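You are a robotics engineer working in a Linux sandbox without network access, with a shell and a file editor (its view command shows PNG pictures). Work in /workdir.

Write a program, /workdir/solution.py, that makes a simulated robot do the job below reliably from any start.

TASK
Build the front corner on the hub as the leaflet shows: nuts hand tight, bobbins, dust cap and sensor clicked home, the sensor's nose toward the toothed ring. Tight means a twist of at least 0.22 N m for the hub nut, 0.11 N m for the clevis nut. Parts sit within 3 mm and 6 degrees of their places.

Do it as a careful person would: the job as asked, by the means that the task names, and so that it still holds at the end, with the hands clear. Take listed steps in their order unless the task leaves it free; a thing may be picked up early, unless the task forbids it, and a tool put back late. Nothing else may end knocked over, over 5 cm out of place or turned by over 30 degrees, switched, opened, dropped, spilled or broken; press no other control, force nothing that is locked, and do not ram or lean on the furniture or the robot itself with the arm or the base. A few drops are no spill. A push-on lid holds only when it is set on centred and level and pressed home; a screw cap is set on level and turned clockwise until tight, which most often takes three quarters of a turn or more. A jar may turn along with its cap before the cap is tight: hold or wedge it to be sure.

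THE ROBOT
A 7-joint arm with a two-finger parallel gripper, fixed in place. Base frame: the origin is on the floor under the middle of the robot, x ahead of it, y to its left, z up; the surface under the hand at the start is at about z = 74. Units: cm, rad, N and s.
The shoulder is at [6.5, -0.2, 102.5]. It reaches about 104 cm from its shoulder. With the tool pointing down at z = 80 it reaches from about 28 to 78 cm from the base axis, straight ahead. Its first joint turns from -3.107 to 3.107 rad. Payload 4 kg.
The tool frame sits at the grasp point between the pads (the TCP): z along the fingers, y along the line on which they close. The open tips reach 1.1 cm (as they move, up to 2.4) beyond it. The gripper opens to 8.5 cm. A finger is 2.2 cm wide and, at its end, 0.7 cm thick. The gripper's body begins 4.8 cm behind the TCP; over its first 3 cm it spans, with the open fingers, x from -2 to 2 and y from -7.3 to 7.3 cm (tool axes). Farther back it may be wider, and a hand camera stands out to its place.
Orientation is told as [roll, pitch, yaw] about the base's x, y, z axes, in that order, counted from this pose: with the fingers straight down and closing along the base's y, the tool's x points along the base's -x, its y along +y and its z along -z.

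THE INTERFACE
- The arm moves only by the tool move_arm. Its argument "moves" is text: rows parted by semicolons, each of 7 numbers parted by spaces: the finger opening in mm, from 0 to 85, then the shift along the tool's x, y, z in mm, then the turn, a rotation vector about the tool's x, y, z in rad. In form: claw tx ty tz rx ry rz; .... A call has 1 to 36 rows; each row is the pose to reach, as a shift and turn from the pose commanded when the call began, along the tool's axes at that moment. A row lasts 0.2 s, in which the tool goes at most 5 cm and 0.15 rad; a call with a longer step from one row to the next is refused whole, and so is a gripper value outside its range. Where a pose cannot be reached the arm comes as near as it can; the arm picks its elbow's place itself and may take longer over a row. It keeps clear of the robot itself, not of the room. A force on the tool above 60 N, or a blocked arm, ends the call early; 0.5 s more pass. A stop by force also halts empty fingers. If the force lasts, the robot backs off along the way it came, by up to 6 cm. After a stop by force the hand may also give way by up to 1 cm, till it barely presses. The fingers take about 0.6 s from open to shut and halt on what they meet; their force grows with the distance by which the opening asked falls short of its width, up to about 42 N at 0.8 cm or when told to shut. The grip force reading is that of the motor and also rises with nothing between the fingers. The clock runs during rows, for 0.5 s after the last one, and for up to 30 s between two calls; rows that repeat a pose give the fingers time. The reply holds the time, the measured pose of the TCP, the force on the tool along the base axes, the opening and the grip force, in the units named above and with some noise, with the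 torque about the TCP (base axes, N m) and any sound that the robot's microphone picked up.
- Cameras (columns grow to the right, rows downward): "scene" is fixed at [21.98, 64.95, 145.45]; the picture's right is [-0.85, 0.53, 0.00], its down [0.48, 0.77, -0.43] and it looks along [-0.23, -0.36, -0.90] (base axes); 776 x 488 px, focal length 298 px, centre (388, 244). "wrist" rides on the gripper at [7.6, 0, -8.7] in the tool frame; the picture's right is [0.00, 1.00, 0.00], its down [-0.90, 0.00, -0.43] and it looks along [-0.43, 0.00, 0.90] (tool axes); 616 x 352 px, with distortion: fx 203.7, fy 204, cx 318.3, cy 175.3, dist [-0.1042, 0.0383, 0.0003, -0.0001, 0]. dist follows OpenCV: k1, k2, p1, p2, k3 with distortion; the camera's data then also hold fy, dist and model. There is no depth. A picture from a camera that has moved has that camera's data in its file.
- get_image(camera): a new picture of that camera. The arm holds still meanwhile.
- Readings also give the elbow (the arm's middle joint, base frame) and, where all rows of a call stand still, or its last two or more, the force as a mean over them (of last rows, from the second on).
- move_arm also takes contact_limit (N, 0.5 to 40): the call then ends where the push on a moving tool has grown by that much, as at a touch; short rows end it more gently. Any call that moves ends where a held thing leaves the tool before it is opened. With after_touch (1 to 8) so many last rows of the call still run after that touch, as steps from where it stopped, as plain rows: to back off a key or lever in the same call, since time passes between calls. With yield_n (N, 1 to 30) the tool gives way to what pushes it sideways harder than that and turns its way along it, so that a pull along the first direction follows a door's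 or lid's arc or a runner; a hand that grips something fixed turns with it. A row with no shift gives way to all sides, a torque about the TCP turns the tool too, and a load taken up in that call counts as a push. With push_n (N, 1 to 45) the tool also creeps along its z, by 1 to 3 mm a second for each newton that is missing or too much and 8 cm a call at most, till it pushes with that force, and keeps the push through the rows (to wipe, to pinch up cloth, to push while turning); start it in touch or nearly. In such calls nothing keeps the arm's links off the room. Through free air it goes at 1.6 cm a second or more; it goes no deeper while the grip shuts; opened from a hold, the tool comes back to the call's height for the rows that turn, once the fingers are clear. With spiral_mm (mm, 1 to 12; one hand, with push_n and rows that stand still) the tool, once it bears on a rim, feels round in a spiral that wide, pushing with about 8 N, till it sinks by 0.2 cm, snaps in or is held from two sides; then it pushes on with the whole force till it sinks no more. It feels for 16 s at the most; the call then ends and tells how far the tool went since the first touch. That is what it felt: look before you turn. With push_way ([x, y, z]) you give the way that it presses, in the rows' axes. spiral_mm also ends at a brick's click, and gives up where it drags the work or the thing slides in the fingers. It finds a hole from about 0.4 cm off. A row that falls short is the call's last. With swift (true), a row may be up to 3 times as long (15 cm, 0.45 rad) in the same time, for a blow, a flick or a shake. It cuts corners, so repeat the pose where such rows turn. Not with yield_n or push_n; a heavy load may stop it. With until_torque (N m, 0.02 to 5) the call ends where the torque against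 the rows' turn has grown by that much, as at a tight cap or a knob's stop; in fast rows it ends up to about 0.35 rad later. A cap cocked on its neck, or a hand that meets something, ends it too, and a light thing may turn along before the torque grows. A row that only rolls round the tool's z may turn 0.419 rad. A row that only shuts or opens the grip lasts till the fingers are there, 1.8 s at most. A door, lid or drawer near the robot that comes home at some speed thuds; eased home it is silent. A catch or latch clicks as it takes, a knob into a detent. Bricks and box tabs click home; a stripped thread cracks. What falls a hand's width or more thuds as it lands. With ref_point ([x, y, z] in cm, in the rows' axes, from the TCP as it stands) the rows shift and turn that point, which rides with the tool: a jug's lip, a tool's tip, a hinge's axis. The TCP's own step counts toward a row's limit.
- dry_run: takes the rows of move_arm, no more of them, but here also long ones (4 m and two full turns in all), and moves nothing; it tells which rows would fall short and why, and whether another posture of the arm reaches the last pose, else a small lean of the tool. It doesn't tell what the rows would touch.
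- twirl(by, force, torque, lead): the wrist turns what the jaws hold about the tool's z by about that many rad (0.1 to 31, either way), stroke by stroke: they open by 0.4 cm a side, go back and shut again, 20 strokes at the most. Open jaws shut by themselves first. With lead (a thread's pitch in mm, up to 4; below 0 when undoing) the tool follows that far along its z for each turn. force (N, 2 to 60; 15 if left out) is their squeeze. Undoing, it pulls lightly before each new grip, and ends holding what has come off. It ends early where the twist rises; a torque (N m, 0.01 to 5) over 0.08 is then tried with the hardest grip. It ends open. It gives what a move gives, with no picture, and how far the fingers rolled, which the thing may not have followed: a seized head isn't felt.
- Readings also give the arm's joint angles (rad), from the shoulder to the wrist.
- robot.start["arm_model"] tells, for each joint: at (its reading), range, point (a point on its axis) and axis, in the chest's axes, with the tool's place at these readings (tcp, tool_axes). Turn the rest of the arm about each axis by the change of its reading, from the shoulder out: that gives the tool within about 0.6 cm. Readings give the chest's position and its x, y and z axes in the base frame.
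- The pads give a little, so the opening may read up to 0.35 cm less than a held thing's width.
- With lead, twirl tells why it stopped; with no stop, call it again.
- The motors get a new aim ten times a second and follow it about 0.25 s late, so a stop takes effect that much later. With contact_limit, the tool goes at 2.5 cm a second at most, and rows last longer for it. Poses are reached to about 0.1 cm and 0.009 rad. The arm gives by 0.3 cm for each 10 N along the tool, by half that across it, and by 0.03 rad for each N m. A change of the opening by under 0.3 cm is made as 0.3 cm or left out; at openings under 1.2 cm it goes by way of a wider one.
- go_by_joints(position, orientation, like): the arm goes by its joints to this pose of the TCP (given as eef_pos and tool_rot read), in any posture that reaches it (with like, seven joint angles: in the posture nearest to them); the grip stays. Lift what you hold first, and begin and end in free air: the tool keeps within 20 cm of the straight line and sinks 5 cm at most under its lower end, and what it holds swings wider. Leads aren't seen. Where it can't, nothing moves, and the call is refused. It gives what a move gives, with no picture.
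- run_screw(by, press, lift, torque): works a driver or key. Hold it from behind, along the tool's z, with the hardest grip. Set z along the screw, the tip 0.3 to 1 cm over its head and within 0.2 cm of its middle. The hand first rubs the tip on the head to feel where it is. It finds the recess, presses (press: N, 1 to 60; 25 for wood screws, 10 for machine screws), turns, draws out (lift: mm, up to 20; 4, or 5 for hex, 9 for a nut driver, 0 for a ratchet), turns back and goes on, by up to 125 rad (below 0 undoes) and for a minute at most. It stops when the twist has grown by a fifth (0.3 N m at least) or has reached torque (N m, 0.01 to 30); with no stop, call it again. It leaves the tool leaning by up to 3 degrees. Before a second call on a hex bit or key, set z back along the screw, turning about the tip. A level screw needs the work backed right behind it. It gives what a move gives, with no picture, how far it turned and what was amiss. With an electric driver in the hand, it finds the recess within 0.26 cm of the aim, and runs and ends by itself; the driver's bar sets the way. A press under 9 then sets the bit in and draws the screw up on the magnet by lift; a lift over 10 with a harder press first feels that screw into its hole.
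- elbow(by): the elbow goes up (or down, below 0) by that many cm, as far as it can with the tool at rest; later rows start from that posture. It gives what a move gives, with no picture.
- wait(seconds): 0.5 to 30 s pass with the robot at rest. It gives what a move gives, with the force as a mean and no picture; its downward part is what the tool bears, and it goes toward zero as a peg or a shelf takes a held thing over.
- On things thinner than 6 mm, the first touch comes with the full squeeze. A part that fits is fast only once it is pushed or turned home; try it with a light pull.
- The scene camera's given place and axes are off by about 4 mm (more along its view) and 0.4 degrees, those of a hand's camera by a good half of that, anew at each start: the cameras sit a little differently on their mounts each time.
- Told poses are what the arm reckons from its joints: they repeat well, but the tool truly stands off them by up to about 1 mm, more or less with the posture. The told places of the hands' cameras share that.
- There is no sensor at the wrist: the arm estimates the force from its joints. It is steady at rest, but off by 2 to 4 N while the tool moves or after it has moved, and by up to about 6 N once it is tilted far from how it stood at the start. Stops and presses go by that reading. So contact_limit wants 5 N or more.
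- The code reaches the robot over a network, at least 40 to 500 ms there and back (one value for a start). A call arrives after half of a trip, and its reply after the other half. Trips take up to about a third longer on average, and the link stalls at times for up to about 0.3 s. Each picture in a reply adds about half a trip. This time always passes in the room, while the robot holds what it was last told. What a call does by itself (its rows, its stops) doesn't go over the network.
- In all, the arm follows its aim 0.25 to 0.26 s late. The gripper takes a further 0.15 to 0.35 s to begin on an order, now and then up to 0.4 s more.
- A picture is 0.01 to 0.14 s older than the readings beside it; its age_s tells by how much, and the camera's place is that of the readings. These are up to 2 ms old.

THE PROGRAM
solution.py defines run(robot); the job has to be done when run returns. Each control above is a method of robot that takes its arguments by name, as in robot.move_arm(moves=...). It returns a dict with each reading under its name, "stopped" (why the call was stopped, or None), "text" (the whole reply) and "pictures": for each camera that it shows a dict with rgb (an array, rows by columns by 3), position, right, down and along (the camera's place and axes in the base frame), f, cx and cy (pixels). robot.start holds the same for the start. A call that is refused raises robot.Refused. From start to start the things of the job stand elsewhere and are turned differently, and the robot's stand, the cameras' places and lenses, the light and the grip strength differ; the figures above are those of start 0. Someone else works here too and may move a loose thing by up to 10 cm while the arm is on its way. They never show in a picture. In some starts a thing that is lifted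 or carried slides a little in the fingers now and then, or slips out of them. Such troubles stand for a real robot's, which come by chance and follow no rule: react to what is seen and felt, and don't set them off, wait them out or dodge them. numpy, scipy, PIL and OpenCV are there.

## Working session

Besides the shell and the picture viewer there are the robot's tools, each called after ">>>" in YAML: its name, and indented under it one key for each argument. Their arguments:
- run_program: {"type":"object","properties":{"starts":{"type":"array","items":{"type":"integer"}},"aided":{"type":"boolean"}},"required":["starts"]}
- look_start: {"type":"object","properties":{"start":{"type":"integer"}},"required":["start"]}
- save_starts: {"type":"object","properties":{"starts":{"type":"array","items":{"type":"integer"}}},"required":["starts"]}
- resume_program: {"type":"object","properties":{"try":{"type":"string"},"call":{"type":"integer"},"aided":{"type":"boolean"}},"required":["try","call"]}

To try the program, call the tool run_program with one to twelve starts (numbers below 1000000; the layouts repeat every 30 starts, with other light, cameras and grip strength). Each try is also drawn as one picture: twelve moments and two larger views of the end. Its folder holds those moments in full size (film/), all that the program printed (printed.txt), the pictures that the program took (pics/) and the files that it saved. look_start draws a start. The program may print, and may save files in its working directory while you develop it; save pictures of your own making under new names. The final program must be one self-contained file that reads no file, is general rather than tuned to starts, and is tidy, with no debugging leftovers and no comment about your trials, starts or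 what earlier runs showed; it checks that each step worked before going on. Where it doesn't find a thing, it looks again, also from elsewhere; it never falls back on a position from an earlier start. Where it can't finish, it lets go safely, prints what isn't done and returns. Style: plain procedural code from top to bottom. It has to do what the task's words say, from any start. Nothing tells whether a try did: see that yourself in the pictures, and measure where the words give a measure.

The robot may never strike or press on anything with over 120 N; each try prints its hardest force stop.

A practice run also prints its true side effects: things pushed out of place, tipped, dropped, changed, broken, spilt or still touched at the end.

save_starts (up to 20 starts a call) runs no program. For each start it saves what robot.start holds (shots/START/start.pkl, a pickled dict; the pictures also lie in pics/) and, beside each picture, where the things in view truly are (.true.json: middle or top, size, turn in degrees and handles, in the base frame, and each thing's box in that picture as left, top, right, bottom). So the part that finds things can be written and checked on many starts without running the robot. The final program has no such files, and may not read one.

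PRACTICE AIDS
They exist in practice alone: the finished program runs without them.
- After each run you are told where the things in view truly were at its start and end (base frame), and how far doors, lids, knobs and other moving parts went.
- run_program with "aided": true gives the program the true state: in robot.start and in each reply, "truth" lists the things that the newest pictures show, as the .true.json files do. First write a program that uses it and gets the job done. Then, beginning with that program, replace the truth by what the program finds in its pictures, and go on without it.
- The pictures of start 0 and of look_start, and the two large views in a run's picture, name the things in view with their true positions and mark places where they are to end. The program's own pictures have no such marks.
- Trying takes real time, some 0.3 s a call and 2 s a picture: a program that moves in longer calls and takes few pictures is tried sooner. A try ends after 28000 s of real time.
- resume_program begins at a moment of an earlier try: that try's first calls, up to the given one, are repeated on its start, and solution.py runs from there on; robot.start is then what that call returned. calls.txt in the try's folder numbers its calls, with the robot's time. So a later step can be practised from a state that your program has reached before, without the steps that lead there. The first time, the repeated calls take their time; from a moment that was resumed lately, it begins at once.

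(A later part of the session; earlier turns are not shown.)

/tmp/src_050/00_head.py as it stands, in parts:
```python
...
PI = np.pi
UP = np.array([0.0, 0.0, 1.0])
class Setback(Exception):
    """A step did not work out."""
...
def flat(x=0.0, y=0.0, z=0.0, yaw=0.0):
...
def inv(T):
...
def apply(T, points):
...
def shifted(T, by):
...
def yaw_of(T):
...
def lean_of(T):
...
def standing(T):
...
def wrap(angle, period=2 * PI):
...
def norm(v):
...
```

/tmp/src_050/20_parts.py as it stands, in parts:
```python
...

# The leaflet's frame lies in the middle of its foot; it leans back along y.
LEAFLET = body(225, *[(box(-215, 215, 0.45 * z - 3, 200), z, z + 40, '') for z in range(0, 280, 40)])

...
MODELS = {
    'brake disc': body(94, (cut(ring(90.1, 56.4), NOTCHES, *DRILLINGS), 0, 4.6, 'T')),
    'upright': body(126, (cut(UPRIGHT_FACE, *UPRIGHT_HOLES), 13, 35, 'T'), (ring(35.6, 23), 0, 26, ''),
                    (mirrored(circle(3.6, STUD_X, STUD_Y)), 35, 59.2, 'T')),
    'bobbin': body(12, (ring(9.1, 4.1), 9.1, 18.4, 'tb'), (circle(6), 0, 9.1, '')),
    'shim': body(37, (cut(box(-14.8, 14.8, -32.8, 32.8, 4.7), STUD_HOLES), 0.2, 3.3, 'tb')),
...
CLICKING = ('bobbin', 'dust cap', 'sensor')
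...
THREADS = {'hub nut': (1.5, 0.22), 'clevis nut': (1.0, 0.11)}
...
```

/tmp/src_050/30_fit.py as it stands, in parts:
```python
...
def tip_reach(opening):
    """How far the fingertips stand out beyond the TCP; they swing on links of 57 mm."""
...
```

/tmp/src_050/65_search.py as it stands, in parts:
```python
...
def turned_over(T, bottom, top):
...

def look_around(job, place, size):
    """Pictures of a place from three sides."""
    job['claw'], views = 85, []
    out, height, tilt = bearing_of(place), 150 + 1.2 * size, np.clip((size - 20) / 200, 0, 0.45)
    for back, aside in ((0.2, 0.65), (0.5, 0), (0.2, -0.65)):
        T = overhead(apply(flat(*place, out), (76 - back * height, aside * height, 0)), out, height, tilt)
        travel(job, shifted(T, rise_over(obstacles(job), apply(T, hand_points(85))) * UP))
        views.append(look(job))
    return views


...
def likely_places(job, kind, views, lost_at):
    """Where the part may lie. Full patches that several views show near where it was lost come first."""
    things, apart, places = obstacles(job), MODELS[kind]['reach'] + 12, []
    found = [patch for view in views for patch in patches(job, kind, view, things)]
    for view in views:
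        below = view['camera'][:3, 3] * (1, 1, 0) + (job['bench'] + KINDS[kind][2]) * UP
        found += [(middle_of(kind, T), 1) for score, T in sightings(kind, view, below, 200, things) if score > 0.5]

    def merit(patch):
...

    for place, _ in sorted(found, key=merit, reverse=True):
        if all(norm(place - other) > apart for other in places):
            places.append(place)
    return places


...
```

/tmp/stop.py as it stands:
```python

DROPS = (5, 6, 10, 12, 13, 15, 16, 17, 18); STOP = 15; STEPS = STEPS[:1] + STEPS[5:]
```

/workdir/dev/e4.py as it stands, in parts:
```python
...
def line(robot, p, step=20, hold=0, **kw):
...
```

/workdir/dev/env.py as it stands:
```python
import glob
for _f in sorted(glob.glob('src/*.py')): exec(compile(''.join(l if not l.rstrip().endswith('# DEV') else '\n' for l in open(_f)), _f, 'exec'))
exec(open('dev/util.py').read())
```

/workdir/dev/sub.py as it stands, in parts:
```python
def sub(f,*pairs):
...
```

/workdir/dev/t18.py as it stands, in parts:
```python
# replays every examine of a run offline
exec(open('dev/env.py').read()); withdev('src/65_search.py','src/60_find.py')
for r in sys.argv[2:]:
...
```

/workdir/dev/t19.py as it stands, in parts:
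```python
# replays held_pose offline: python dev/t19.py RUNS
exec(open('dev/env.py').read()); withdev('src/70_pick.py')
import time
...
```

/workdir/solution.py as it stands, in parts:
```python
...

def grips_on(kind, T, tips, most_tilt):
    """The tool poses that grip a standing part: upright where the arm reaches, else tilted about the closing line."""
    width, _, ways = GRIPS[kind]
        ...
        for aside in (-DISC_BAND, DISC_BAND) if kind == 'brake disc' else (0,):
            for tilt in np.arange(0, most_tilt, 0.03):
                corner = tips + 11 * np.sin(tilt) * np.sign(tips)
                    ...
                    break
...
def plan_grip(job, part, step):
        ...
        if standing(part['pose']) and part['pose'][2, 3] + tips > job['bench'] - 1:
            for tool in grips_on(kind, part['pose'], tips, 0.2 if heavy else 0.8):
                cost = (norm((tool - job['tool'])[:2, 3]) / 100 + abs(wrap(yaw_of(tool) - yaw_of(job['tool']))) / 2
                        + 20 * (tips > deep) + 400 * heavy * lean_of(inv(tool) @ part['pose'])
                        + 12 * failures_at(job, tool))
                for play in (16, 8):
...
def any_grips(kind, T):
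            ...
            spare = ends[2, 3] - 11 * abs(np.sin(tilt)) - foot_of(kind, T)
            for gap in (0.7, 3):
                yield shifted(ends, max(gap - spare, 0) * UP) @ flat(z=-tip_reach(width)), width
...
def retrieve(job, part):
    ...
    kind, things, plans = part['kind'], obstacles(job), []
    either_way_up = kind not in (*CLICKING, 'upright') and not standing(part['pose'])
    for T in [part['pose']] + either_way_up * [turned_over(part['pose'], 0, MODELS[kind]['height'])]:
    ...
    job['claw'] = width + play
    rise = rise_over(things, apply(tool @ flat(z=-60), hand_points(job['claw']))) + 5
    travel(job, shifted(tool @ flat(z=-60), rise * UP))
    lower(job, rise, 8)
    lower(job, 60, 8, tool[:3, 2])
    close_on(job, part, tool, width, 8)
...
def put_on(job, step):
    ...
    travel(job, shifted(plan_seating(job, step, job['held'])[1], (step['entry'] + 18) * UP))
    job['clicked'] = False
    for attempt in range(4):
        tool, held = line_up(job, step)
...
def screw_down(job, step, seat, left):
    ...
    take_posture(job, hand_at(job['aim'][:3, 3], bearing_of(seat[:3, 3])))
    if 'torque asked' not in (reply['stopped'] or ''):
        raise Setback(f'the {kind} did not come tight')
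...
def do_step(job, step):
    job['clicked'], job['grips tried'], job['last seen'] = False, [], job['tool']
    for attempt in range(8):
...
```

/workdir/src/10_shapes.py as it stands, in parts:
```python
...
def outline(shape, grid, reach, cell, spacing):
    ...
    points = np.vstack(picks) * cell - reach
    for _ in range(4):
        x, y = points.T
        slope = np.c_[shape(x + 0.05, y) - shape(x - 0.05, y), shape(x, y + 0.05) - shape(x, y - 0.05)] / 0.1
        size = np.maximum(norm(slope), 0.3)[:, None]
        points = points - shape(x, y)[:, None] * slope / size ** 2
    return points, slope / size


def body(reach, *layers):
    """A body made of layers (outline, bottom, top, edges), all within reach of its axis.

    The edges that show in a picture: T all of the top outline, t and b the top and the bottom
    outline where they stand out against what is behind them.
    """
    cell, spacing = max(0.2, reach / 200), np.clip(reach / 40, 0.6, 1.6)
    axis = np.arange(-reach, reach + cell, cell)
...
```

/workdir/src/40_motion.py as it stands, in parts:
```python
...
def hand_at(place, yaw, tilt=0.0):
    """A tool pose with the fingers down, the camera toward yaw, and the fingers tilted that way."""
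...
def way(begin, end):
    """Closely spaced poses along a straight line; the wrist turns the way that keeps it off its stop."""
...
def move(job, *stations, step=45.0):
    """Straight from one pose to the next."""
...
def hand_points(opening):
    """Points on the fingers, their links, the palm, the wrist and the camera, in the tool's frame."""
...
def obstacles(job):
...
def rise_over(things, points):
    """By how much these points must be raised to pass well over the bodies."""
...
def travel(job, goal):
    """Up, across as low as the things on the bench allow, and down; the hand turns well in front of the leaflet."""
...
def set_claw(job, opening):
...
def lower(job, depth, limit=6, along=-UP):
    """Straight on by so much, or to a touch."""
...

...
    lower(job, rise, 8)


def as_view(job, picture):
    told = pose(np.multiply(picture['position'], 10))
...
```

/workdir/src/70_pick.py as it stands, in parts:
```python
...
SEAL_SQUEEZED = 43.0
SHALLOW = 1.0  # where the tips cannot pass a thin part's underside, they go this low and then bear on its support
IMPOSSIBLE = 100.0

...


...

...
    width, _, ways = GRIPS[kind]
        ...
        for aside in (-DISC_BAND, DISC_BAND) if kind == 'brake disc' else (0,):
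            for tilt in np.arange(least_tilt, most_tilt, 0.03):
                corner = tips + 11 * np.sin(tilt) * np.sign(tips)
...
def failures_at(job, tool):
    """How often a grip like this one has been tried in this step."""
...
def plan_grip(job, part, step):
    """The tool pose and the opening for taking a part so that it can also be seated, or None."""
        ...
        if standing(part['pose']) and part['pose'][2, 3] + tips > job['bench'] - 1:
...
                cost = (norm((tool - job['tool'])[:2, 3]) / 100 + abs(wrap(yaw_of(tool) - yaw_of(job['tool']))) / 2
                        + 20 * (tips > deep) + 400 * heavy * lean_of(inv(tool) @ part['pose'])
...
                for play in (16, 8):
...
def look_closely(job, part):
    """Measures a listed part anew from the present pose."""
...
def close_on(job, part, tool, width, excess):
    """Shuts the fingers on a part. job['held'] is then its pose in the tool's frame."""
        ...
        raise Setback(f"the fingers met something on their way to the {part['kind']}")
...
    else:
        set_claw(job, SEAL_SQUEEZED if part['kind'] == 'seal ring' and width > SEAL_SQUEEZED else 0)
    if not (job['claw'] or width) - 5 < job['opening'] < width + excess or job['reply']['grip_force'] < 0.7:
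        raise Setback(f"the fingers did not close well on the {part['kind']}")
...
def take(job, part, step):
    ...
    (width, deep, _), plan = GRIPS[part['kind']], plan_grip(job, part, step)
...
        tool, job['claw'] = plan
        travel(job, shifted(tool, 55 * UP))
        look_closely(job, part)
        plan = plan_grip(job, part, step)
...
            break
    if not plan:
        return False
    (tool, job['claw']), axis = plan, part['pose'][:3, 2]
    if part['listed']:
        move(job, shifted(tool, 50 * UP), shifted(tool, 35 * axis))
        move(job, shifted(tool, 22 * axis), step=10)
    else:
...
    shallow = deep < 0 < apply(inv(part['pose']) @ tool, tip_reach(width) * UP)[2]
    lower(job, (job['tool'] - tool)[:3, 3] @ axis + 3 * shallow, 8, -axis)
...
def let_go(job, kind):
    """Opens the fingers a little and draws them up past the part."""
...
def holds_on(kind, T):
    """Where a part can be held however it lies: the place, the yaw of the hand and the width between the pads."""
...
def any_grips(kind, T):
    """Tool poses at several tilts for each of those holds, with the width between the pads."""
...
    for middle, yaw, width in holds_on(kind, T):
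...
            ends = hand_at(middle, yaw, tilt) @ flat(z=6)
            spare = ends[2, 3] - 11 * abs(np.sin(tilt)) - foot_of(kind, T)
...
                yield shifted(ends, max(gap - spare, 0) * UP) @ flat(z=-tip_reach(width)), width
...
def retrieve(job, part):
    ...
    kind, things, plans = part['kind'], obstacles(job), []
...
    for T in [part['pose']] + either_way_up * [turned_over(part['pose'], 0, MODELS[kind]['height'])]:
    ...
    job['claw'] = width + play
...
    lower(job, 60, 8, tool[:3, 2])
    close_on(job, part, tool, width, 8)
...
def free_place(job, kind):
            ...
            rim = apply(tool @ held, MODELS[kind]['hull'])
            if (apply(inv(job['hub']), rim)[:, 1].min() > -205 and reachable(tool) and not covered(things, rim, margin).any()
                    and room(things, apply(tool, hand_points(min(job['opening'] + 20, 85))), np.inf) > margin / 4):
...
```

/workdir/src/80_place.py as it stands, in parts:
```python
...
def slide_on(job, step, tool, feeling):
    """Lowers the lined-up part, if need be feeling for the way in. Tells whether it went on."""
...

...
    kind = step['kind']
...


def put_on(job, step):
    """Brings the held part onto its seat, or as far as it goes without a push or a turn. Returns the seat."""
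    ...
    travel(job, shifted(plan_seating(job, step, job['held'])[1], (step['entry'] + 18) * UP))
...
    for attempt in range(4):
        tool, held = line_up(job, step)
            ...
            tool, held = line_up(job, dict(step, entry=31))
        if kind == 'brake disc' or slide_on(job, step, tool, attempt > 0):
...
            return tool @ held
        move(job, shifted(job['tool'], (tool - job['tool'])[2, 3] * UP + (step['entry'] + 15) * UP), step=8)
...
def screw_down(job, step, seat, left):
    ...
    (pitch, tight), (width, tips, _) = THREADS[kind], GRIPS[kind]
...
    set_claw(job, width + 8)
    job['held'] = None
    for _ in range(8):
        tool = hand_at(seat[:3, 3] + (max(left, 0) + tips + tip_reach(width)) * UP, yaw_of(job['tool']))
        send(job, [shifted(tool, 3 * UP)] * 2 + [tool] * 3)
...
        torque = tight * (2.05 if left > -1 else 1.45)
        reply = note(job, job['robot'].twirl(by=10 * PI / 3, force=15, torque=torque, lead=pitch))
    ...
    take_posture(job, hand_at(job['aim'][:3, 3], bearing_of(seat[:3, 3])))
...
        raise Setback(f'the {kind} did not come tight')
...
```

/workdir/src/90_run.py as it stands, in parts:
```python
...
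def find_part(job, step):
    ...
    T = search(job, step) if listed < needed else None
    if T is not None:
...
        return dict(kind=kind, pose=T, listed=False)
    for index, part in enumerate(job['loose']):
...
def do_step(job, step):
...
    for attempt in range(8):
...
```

```bash
cd /workdir; cat runs/050*/log.txt | grep "^NOTE trial\|SETBACK\|NOTE width" | sed 's/  */ /g; s/NOTE //; s/trial //; s/press /p/; s/short /s/; s/tilt /t/' | sort -V | cut -c1-120
```

```text
30 p0 s1 t0 z -0.3 -0.0 open 30.0 29.7 F 1 1 g 3 3 HELD
30 p0 s1 t0 z -0.4 0.7 open 29.1 28.9 F -1 3 g 2 0 
30 p0 s1 t0 z -0.6 0.8 open 29.1 28.8 F 3 4 g 1 0 
30 p0 s1 t0.5 z -0.3 -0.1 open 29.7 29.7 F 0 -2 g 3 2 HELD
30 p0 s1 t0.5 z -0.5 -0.2 open 29.6 29.6 F 2 2 g 5 5 HELD
30 p0 s1 t0.5 z -0.9 -0.5 open 29.4 29.4 F 7 2 g 2 2 HELD
30 p0 s2 t0 z -0.5 2.9 open 25.2 28.5 F 1 -1 g 0 0 
30 p0 s2 t0 z -0.8 1.4 open 28.2 27.5 F 1 4 g 1 0 
30 p0 s2 t0.5 z -0.4 -0.1 open 29.6 29.6 F 0 0 g 18 17 HELD
30 p0 s2 t0.5 z -1.0 -0.7 open 29.4 29.4 F 2 1 g 18 17 HELD
30 p0 s4 t0 z -0.2 2.3 open 26.4 26.1 F 0 4 g 1 0 
30 p0 s4 t0 z -0.4 2.3 open 26.8 26.0 F -1 5 g 2 0 
30 p0 s4 t0 z -0.8 2.7 open 25.6 25.6 F 6 4 g 0 0 
30 p0 s4 t0.5 z -0.4 -0.0 open 29.6 29.6 F 0 0 g 18 18 HELD
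30 p0 s4 t0.5 z -0.7 -0.5 open 29.4 29.4 F 2 2 g 19 18 HELD
30 p6 s1 t0 z -0.4 -0.2 open 29.9 29.9 F 11 12 g 5 5 HELD
30 p6 s1 t0.5 z -0.2 -0.1 open 29.6 29.6 F 12 11 g 5 5 HELD
30 p6 s1 t0.5 z -0.4 -0.2 open 29.7 29.7 F 9 8 g 2 2 HELD
30 p6 s1 t0.5 z -0.8 -0.4 open 29.4 29.4 F 12 3 g 2 2 HELD
30 p6 s2 t0 z -0.2 0.1 open 29.7 27.9 F 9 9 g 20 0 
30 p6 s2 t0 z -0.5 3.2 open 28.1 28.1 F 8 -2 g 2 0 
30 p6 s4 t0 z -0.2 2.2 open 27.3 22.1 F 10 14 g 3 1 
30 p6 s4 t0 z -0.6 2.8 open 25.6 25.6 F 12 0 g 0 0 
30 p6 s4 t0.5 z 5.8 -0.2 open 29.6 29.6 F 0 4 g 18 18 HELD
30 p6 s4 t0.5 z -0.7 -0.5 open 29.4 29.4 F 12 11 g 22 22 HELD
30 p14 s1 t0 z 6.2 4.4 open 31.7 29.6 F 26 24 g 4 0 
30 p14 s1 t0 z -0.4 -0.0 open 29.7 29.7 F 27 1 g 5 4 HELD
30 p14 s1 t0 z -0.6 -0.7 open 31.4 28.5 F 25 22 g 3 7 
30 p14 s1 t0.5 z -0.3 -0.3 open 29.7 29.7 F 29 28 g 7 6 HELD
30 p14 s1 t0.5 z -0.5 -0.4 open 29.4 38.7 F 26 24 g 36 1 
30 p14 s2 t0 z -0.2 -0.1 open 29.7 29.7 F 26 26 g 20 19 HELD
30 p14 s2 t0.5 z -0.3 -0.4 open 29.6 29.6 F 29 27 g 19 18 HELD
30 p14 s2 t0.5 z -0.5 -0.2 open 29.7 29.7 F 27 27 g 20 19 HELD
30 p14 s2 t0.5 z -0.8 -0.6 open 29.4 29.4 F 26 25 g 18 18 HELD
30 p14 s4 t0 z -0.3 0.3 open 25.5 25.5 F 25 0 g 0 0 
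30 p14 s4 t0 z -0.5 -0.1 open 29.6 29.6 F 24 25 g 18 18 HELD
30 p14 s4 t0 z -0.8 -0.3 open 29.4 24.0 F 26 25 g 18 0 
30 p14 s4 t0.5 z -0.3 -0.4 open 29.7 29.7 F 29 28 g 20 20 HELD
30 p14 s4 t0.5 z -0.6 -0.7 open 29.4 29.4 F 26 26 g 19 18 HELD
66 p0 s1 t0 z -1.0 0.5 open 65.5 64.7 F 1 2 g 2 0 
66 p0 s1 t0 z -1.5 -0.0 open 65.7 64.5 F 1 3 g 5 0 
66 p0 s1 t0 z -1.7 -0.4 open 65.6 65.6 F 8 9 g 6 5 HELD
66 p0 s1 t0.5 z -1.1 -0.1 open 65.5 65.5 F 2 4 g 2 1 
66 p0 s1 t0.5 z -1.3 -0.4 open 65.6 65.6 F 2 2 g 1 1 
66 p0 s2 t0 z -0.9 0.1 open 65.5 64.7 F 2 1 g 18 0 
66 p0 s2 t0 z -1.2 -0.2 open 65.7 65.7 F 2 2 g 5 19 HELD
66 p0 s2 t0.5 z -0.9 0.1 open 65.5 65.5 F 0 4 g 18 17 HELD
66 p0 s2 t0.5 z -0.9 0.1 open 65.7 65.7 F 1 3 g 20 20 HELD
66 p0 s2 t0.5 z -1.0 -0.4 open 65.6 65.6 F 2 2 g 18 18 HELD
66 p0 s4 t0 z -1.1 4.2 open 62.1 62.7 F 1 -1 g 0 0 
66 p0 s4 t0 z -1.2 0.0 open 65.5 60.3 F 1 3 g 19 0 
66 p0 s4 t0 z -1.4 2.1 open 64.0 62.7 F 3 8 g 19 0 
66 p0 s4 t0.5 z -0.9 0.1 open 65.5 65.5 F 1 4 g 18 19 HELD
66 p0 s4 t0.5 z -1.2 -0.2 open 65.6 65.6 F 2 3 g 18 18 HELD
66 p6 s1 t0 z -0.8 -0.0 open 65.7 65.7 F 11 12 g 6 6 HELD
66 p6 s1 t0 z -1.4 -0.6 open 65.9 65.6 F 10 1 g 2 2 HELD
66 p6 s1 t0.5 z -0.7 0.1 open 66.0 69.6 F 12 12 g 5 3 
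66 p6 s2 t0 z -0.9 -0.1 open 65.5 60.8 F 10 13 g 18 0 
66 p6 s2 t0 z -1.1 -0.1 open 65.7 64.8 F 12 12 g 19 0 
66 p6 s2 t0 z -1.5 -0.4 open 65.6 54.7 F 12 1 g 5 0 
66 p6 s2 t0.5 z -0.7 -0.0 open 65.7 65.7 F 13 14 g 20 20 HELD
66 p6 s2 t0.5 z -1.1 -0.1 open 65.5 65.5 F 13 13 g 17 18 HELD
66 p6 s4 t0 z -1.2 -0.2 open 65.7 65.7 F 13 12 g 21 19 HELD
66 p6 s4 t0 z -1.7 0.9 open 64.6 62.4 F 13 15 g 19 0 
66 p6 s4 t0.5 z -0.8 0.1 open 65.5 65.5 F 14 13 g 18 18 HELD
66 p6 s4 t0.5 z -1.1 -0.0 open 65.7 65.7 F 20 20 g 19 18 HELD
66 p6 s4 t0.5 z -1.4 -0.5 open 65.6 65.6 F 13 13 g 18 18 HELD
66 p14 s1 t0 z -0.5 -3.2 open 74.4 64.7 F 24 23 g 18 0 
66 p14 s1 t0 z -1.5 -2.5 open 71.7 63.4 F 25 24 g 11 5 
66 p14 s1 t0.5 z -0.6 0.2 open 65.5 65.5 F 31 26 g 37 2 HELD
66 p14 s1 t0.5 z -0.8 -0.0 open 66.0 65.7 F 23 27 g 10 0 
66 p14 s1 t0.5 z -1.2 -1.5 open 69.1 65.3 F 25 28 g 16 0 
66 p14 s2 t0 z -1.1 0.4 open 63.7 64.0 F 25 30 g 11 0 
66 p14 s2 t0 z -1.2 -0.1 open 65.7 65.7 F 23 26 g 20 19 HELD
66 p14 s2 t0.5 z -0.8 -0.1 open 65.7 65.7 F 26 26 g 19 19 HELD
66 p14 s2 t0.5 z -1.0 -0.1 open 65.5 65.5 F 26 26 g 17 20 HELD
66 p14 s2 t0.5 z -1.3 -0.4 open 65.6 65.6 F 26 26 g 17 18 HELD
66 p14 s4 t0 z -1.0 0.4 open 65.3 63.2 F 26 28 g 20 0 
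66 p14 s4 t0 z -1.1 0.1 open 65.7 60.0 F 17 27 g 22 0 
66 p14 s4 t0.5 z -1.1 -0.1 open 65.7 65.7 F 26 24 g 18 18 HELD
66 p14 s4 t0.5 z -1.5 -0.4 open 65.6 65.6 F 25 25 g 20 19 HELD
width 65.5
width 65.6
width 65.7
```

```bash
cd /workdir; cp -r src /tmp/src_050; cat dev/sub.py; python3 - <<'E'
exec(open('dev/sub.py').read())
sub('src/40_motion.py',
'''def as_view(job, picture):''',
'''def feel_down_to(job, goal):
    """Comes down on a pose from where the hand is clear of everything, and stops at a touch."""
    rise = rise_over(obstacles(job), apply(goal, hand_points(job['claw']))) + 5
    travel(job, shifted(goal, rise * UP))
    lower(job, rise, 8)


def as_view(job, picture):''')
sub('src/70_pick.py',
'''IMPOSSIBLE = 100.0
''', '''IMPOSSIBLE = 100.0

# Upright or hard-squeezing fingers ride up over a shim that lies on a flat top; the corners of tilted ones hold it.
PINCH_TILT, PINCH_SQUEEZE = 0.45, 3.0
''',
'''def grips_on(kind, T, tips, most_tilt):
    """The tool poses that grip a standing part: upright where the arm reaches, else tilted about the closing line."""''',
'''def grips_on(kind, T, tips, least_tilt, most_tilt):
    """The tool poses that grip a standing part, tilted about the closing line as little as the arm's reach allows."""''',
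'np.arange(0, most_tilt, 0.03)', 'np.arange(least_tilt, most_tilt, 0.03)',
'''            for tool in grips_on(kind, part['pose'], tips, 0.2 if heavy else 0.8):''',
'''            tilts = (0, 0.2) if heavy else (PINCH_TILT * (tips > deep), 0.8)
            for tool in grips_on(kind, part['pose'], tips, *tilts):''',
'''                        + 12 * failures_at(job, tool))''', '''                        + 12 * failures_at(job, tool) ** (2 - heavy))''',
'''    set_claw(job, SEAL_SQUEEZED if part['kind'] == 'seal ring' and width > SEAL_SQUEEZED else 0)
''', '''    if part['kind'] == 'shim' and lean_of(inv(tool) @ part['pose']) > 0.8 * PINCH_TILT:
        set_claw(job, width + PINCH_SQUEEZE)
        set_claw(job, width - PINCH_SQUEEZE)
    else:
        set_claw(job, SEAL_SQUEEZED if part['kind'] == 'seal ring' and width > SEAL_SQUEEZED else 0)
''',
'''    for _ in range(4):
        if plan:
            tool, job['claw'] = plan
            travel(job, shifted(tool, 55 * UP))
            if part['listed']:
                look_closely(job, part)
                plan = plan_grip(job, part, step)
        if not plan:
            return False
        if norm((plan[0] - tool)[:3, 3]) < 10 and abs(wrap(yaw_of(plan[0]) - yaw_of(tool))) < 0.6:
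            break
    (tool, job['claw']), axis = plan, part['pose'][:3, 2]
    move(job, shifted(tool, 50 * UP), shifted(tool, 35 * axis))
    move(job, shifted(tool, 22 * axis), step=10)
''', '''    for _ in range(4 if plan and part['listed'] else 0):
        tool, job['claw'] = plan
        travel(job, shifted(tool, 55 * UP))
        look_closely(job, part)
        plan = plan_grip(job, part, step)
        if not plan or (norm((plan[0] - tool)[:3, 3]) < 10 and abs(wrap(yaw_of(plan[0]) - yaw_of(tool))) < 0.6):
            break
    if not plan:
        return False
    (tool, job['claw']), axis = plan, part['pose'][:3, 2]
    if part['listed']:
        move(job, shifted(tool, 50 * UP), shifted(tool, 35 * axis))
        move(job, shifted(tool, 22 * axis), step=10)
    else:
        feel_down_to(job, shifted(tool, 30 * axis))
''',
'''    for middle, yaw, width in holds_on(kind, T):
        for tilt in (-0.45, 0, 0.3, 0.6, 0.9, 1.15):''',
'''    thin = kind == 'shim'
    for middle, yaw, width in holds_on(kind, T):
        for tilt in (-PINCH_TILT, PINCH_TILT, 0.8, 1.1) if thin else (-0.45, 0, 0.3, 0.6, 0.9, 1.15):''',
'for gap in (0.7, 3):', 'for gap in (-1,) if thin else (0.7, 3):',
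'''    either_way_up = kind not in (*CLICKING, 'upright') and not standing(part['pose'])''',
'''    either_way_up = not (kind in (*CLICKING, 'upright') or standing(part['pose']) or job['turning over'])''',
'''    rise = rise_over(things, apply(tool @ flat(z=-60), hand_points(job['claw']))) + 5
    travel(job, shifted(tool @ flat(z=-60), rise * UP))
    lower(job, rise, 8)
''', '''    feel_down_to(job, tool @ flat(z=-60))
''')
sub('src/80_place.py',
'''def put_on(job, step):''',
'''def take_off(job, step):
    """Draws off a held nut that does not take its thread. It looks the same either way up, but threads only one way."""
    kind = step['kind']
    lower(job, step['entry'] + 15, 12, UP)
    job['turning over'] = not job['reply']['stopped']
    job['held'] = turned_over(job['held'], 0, MODELS[kind]['height']) if job['turning over'] else None
    raise Setback(f'the {kind} does not take its thread')


def put_on(job, step):''',
'''    job['clicked'] = False
    for attempt in range(4):''', '''    job['clicked'] = job['turning over'] = False
    for attempt in range(4):''',
'''slide_on(job, step, tool, attempt > 0):
''', '''slide_on(job, step, tool, attempt > 0):
            if kind in THREADS and (job['tool'] - tool)[2, 3] < step['short'] - 2.6:
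                take_off(job, step)
''',
'''    set_claw(job, width + 8)
    job['held'] = None
    for _ in range(8):
''', '''    if job['held'] is None:
        flats = yaw_of(job['tool']) + wrap(yaw_of(seat) + PI / 6 - yaw_of(job['tool']), PI / 3)
        feel_down_to(job, hand_at(seat[:3, 3] + (left + tips + tip_reach(width) + 3) * UP, flats))
    set_claw(job, width + 8)
    job['held'] = None
    for _ in range(8):
''',
'''        torque = tight * (2.05''', '''        if left < -4:
            close_on(job, dict(kind=kind, pose=flat(*seat[:3, 3], yaw_of(tool) + PI / 6)), tool, width, 8)
            take_off(job, step)
        torque = tight * (2.05''',
'''    if 'torque asked' not in (reply['stopped'] or ''):''', '''    if 'torque asked' not in (reply['stopped'] or '') or left > 2:''')
sub('src/90_run.py',
'''    if T is not None:
        return dict(kind=kind, pose=T, listed=False)''',
'''    if T is not None:
        if job['turning over'] and T[:3, 2] @ job['last seen'][:3, 2] < 0:
            T = turned_over(T, 0, MODELS[kind]['height'])
        return dict(kind=kind, pose=T, listed=False)''',
'''    job['clicked'], job['grips tried'], job['last seen'] = False, [], job['tool']''',
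'''    job.update({'clicked': False, 'turning over': False, 'grips tried': [], 'last seen': job['tool']})''')
E
cat src/60_find.py | sed -n '/def take_stock/,$p'; for s in 115 116 100; do ./R 048_start$s | grep " upright:" | cut -c1-600; done
```

```text
def sub(f,*pairs):
    s=open(f).read()
    for a,b in zip(pairs[::2],pairs[1::2]):
        assert s.count(a)==1,(f,a,s.count(a)); s=s.replace(a,b)
    open(f,'w').write(s)
def take_stock(job, views, wanted, least):
    """Lists the wanted parts in job['loose'] and their rests in job['rests'], as these views show them."""
    for kind in [kind for kind in KINDS if kind in wanted]:
        taken, level = job['fixtures'] + loose_bodies(job), (job['bench'] + KINDS[kind][2]) * UP
        found = [(score, T, view) for view in views
                 for score, T in sightings(kind, view, view['camera'][:3, 3] * (1, 1, 0) + level, 200, taken)]
        dbg('NOTE stock' * (least > 0.3), kind, wanted.count(kind), [(round(s, 2), *apply(inv(job['hub']), T[:3, 3])[:2].astype(int).tolist()) for s, T, _ in sorted(found, key=lambda x: -x[0]) if s > least - 0.1][:8])  # DEV
        count = wanted.count(kind)
        for score, T, view in sorted(found, key=lambda seen: -seen[0]):
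            if count and score > least and all(norm((T - part['pose'])[:2, 3]) > 15 for part in job['loose']):
                job['loose'].append(dict(kind=kind, pose=T, listed=True))
                job['rests'] += [rest_under(kind, T, view)] if kind in RESTS else []
                count -= 1


def still_there(job, part, views):
    """False if these views show that a listed part has left its place."""
    model, T = MODELS[part['kind']], part['pose']
    near = [view for view in views if norm((view['camera'] - T)[:2, 3]) < (view['camera'] - T)[2, 3]
            and len(showing(model, T, view, job['fixtures'])) > len(model['points']) / 3]
    return not near or fit(model, T, near, (2, 2, 1, 0, 0, 0.05), 2.5, job['fixtures'])[1] > 0.45


def update_stock(job, views):
    """Follows the listed parts that have been moved."""
    moved = [part for part in job['loose'] if not still_there(job, part, views)]
    job['loose'] = [part for part in job['loose'] if all(part is not other for other in moved)]
    take_stock(job, views, [part['kind'] for part in moved], 0.6)


def survey(job):
    """Pictures of the whole bench around the hub, each time from somewhat different places."""
    views, shift = [], (0, 70, -70)[job['surveys'] % 3]
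    job['surveys'] += 1
    near = [(along, -110, 290, 0.15) for along in (-280, 50, 380)]
    far = [(along, 80, 330, 0.45) for along in (380, 50, -280)]
    for along, outward, height, tilt in near + far:
        place = apply(job['hub'], (along + shift, outward, 0))
        (move if views else travel)(job, overhead(place, yaw_of(job['hub']) + PI / 2, height, tilt))
        views.append(look(job))
    return views


6 upright: #221 !! FORCED drop at [ 75 15 168.] =0.28c0.25(-1.2 0.1 7.0) #235 stock dust cap 1 [(0.76, 231, -60), (0.73, 231, -60)] #235 stock sensor 1 [(1.2, 256, -26), (1.14, 257, -26)] #241 examine upright 0.39 at [229 124 41.] [ 0.2 -0.1 0.97] over -2.2 #279 !! no upright is to be seen
6 upright: #270 !! FORCED drop at [ 28 7 184.] =0.26c0.25(-1.1 -1.6 6.5) lean0.052 #302 examine upright -0.03 at [ 50 204 58.] [0 0.02 1 ] over 27.3 #326 !! no upright is to be seen
6 upright: h #199 lay tilt 0.45 wrist 0.0 [453 34 -0.] 1.0 #211 !! FORCED drop at [ 3 -1 184.] =0.28c0.27(-1.4 -2.8 7.4) lean0.085 #255 examine upright 0.82 at [ 204 -337 83.] [0.3 0.46 0.83] over 14.7 #255 retrieve -4.0 tilt 0.0 wrist -0.16 width 69.52354372611461 #262 !! the fingers did not close well on the upright #290 examine upright -0.55 at [676 -46 -9.] [-0.19 0 0.98] over -44.8 #308 examine upright -0.42 at [ 169 -280 76.] [0.02 0.07 1 ] over 44.3 #320 !! no upright is to be seen
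```

```bash
cd /workdir && ./P 048_start115 228 243; ./P 048_start116 276 304;  ./P 048_start100 218 257; sed -n '/def overhead/,/^$/p' src/*.py
```

```text
#228=64:look_aro #230=65:look_aro #232=66:look_aro #234=67:look_aro #236=68:look_aro #238=69:look_aro #240=70:look_aro #242=71:look_aro 
#277=76:look_aro #279=77:look_aro #281=78:look_aro #283=79:look_aro #285=80:look_aro #287=81:survey<l #289=82:survey<l #291=83:survey<l #293=84:survey<l #295=85:survey<l #297=86:survey<l #299=87:look_aro #301=88:look_aro #303=89:look_aro 
#218=56:look_aro #220=57:look_aro #222=58:look_aro #224=59:look_aro #226=60:look_aro #228=61:survey<l #230=62:survey<l #232=63:survey<l #234=64:survey<l #236=65:survey<l #238=66:survey<l #240=67:look_aro #242=68:look_aro #244=69:look_aro #246=70:look_aro #248=71:look_aro #250=72:look_aro #252=73:look_aro #254=74:look_aro #256=75:look_aro 
def overhead(place, yaw, height, tilt=0.0):
    """The tool pose that has the camera this high straight over a place."""
    T = hand_at(place, yaw, tilt)
    return shifted(T, place + height * UP - (T @ CAMERA_ON_TOOL)[:3, 3])
```

```bash
cd /workdir && python3 dev/m.py 2 1 048_start115:70 048_start116:88 048_start100:74 048_start100:57
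```

```text
(no output)
```

View /workdir/view/a.jpg

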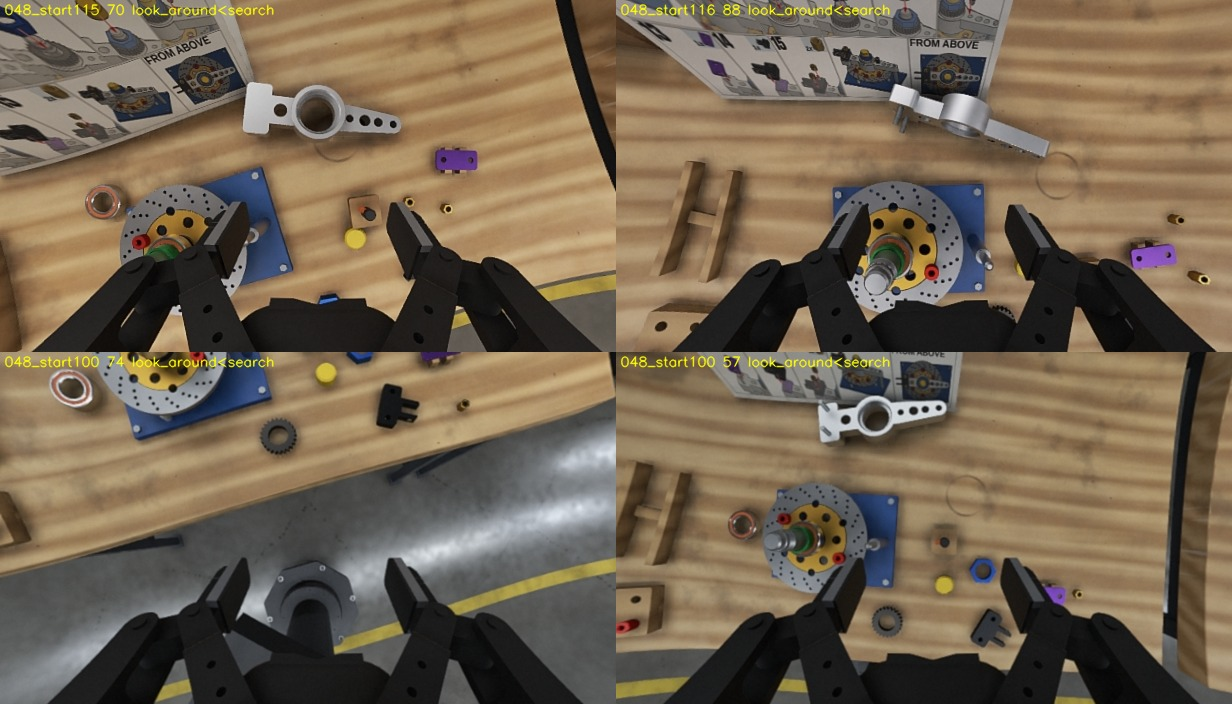

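```bash
cd /workdir && python3 - <<'E'
exec(open('dev/sub.py').read())
sub('src/65_search.py',
'''def look_around(job, place, size):''',
'''def over_bench(job, points, margin):
    """Whether these points lie so far inside the bench's front and right edges."""
    along, outward, _ = apply(inv(job['hub']), points).T
    return np.all((outward > BENCH_FRONT + margin) & (along < BENCH_RIGHT - margin))


def look_around(job, place, size):''',
'''        if all(norm(place - other) > apart for other in places):''',
'''        if over_bench(job, place, -20) and all(norm(place - other) > apart for other in places):''')
sub('src/70_pick.py',
'''(apply(inv(job['hub']), rim)[:, 1].min() > -205 and reachable''', '''(over_bench(job, rim, 25) and reachable''')
sub('src/20_parts.py',
'''
# The leaflet's frame lies''', '''BENCH_FRONT, BENCH_RIGHT = -230.0, 640.0  # the edges of the bench, to which the hub is bolted, in that frame

# The leaflet's frame lies''')
E
cat > dev/flip.py <<'E'

# turns each nut upside down before its first fitting; sometimes leaves it so on its stud
_put_on, _take_off, FLIPPED, LEFT_ON = put_on, take_off, set(), set()
def put_on(job, step):
    n = len(job['to do'])
    if 20 - n in FLIPS and n not in FLIPPED:
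        FLIPPED.add(n); job['held'], job['turning over'] = turned_over(job['held'], 0, MODELS[step['kind']]['height']), True
        raise Setback('FORCED flip')
    return _put_on(job, step)
def take_off(job, step):
    n = len(job['to do'])
    if n not in LEFT_ON and (int(job['hub'][0, 3]) + n) % 2:
        LEFT_ON.add(n); let_go(job, step['kind']); raise Setback('FORCED leave')
    _take_off(job, step)
E
echo "DROPS = (16, 19); FLIPS = (13, 18); STEPS = STEPS[:1] + STEPS[7:14] + STEPS[14:]" > /tmp/stop.py; bash build.sh dev dev/drop.py dev/flip.py /tmp/stop.py
```

```text
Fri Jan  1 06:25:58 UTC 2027
```

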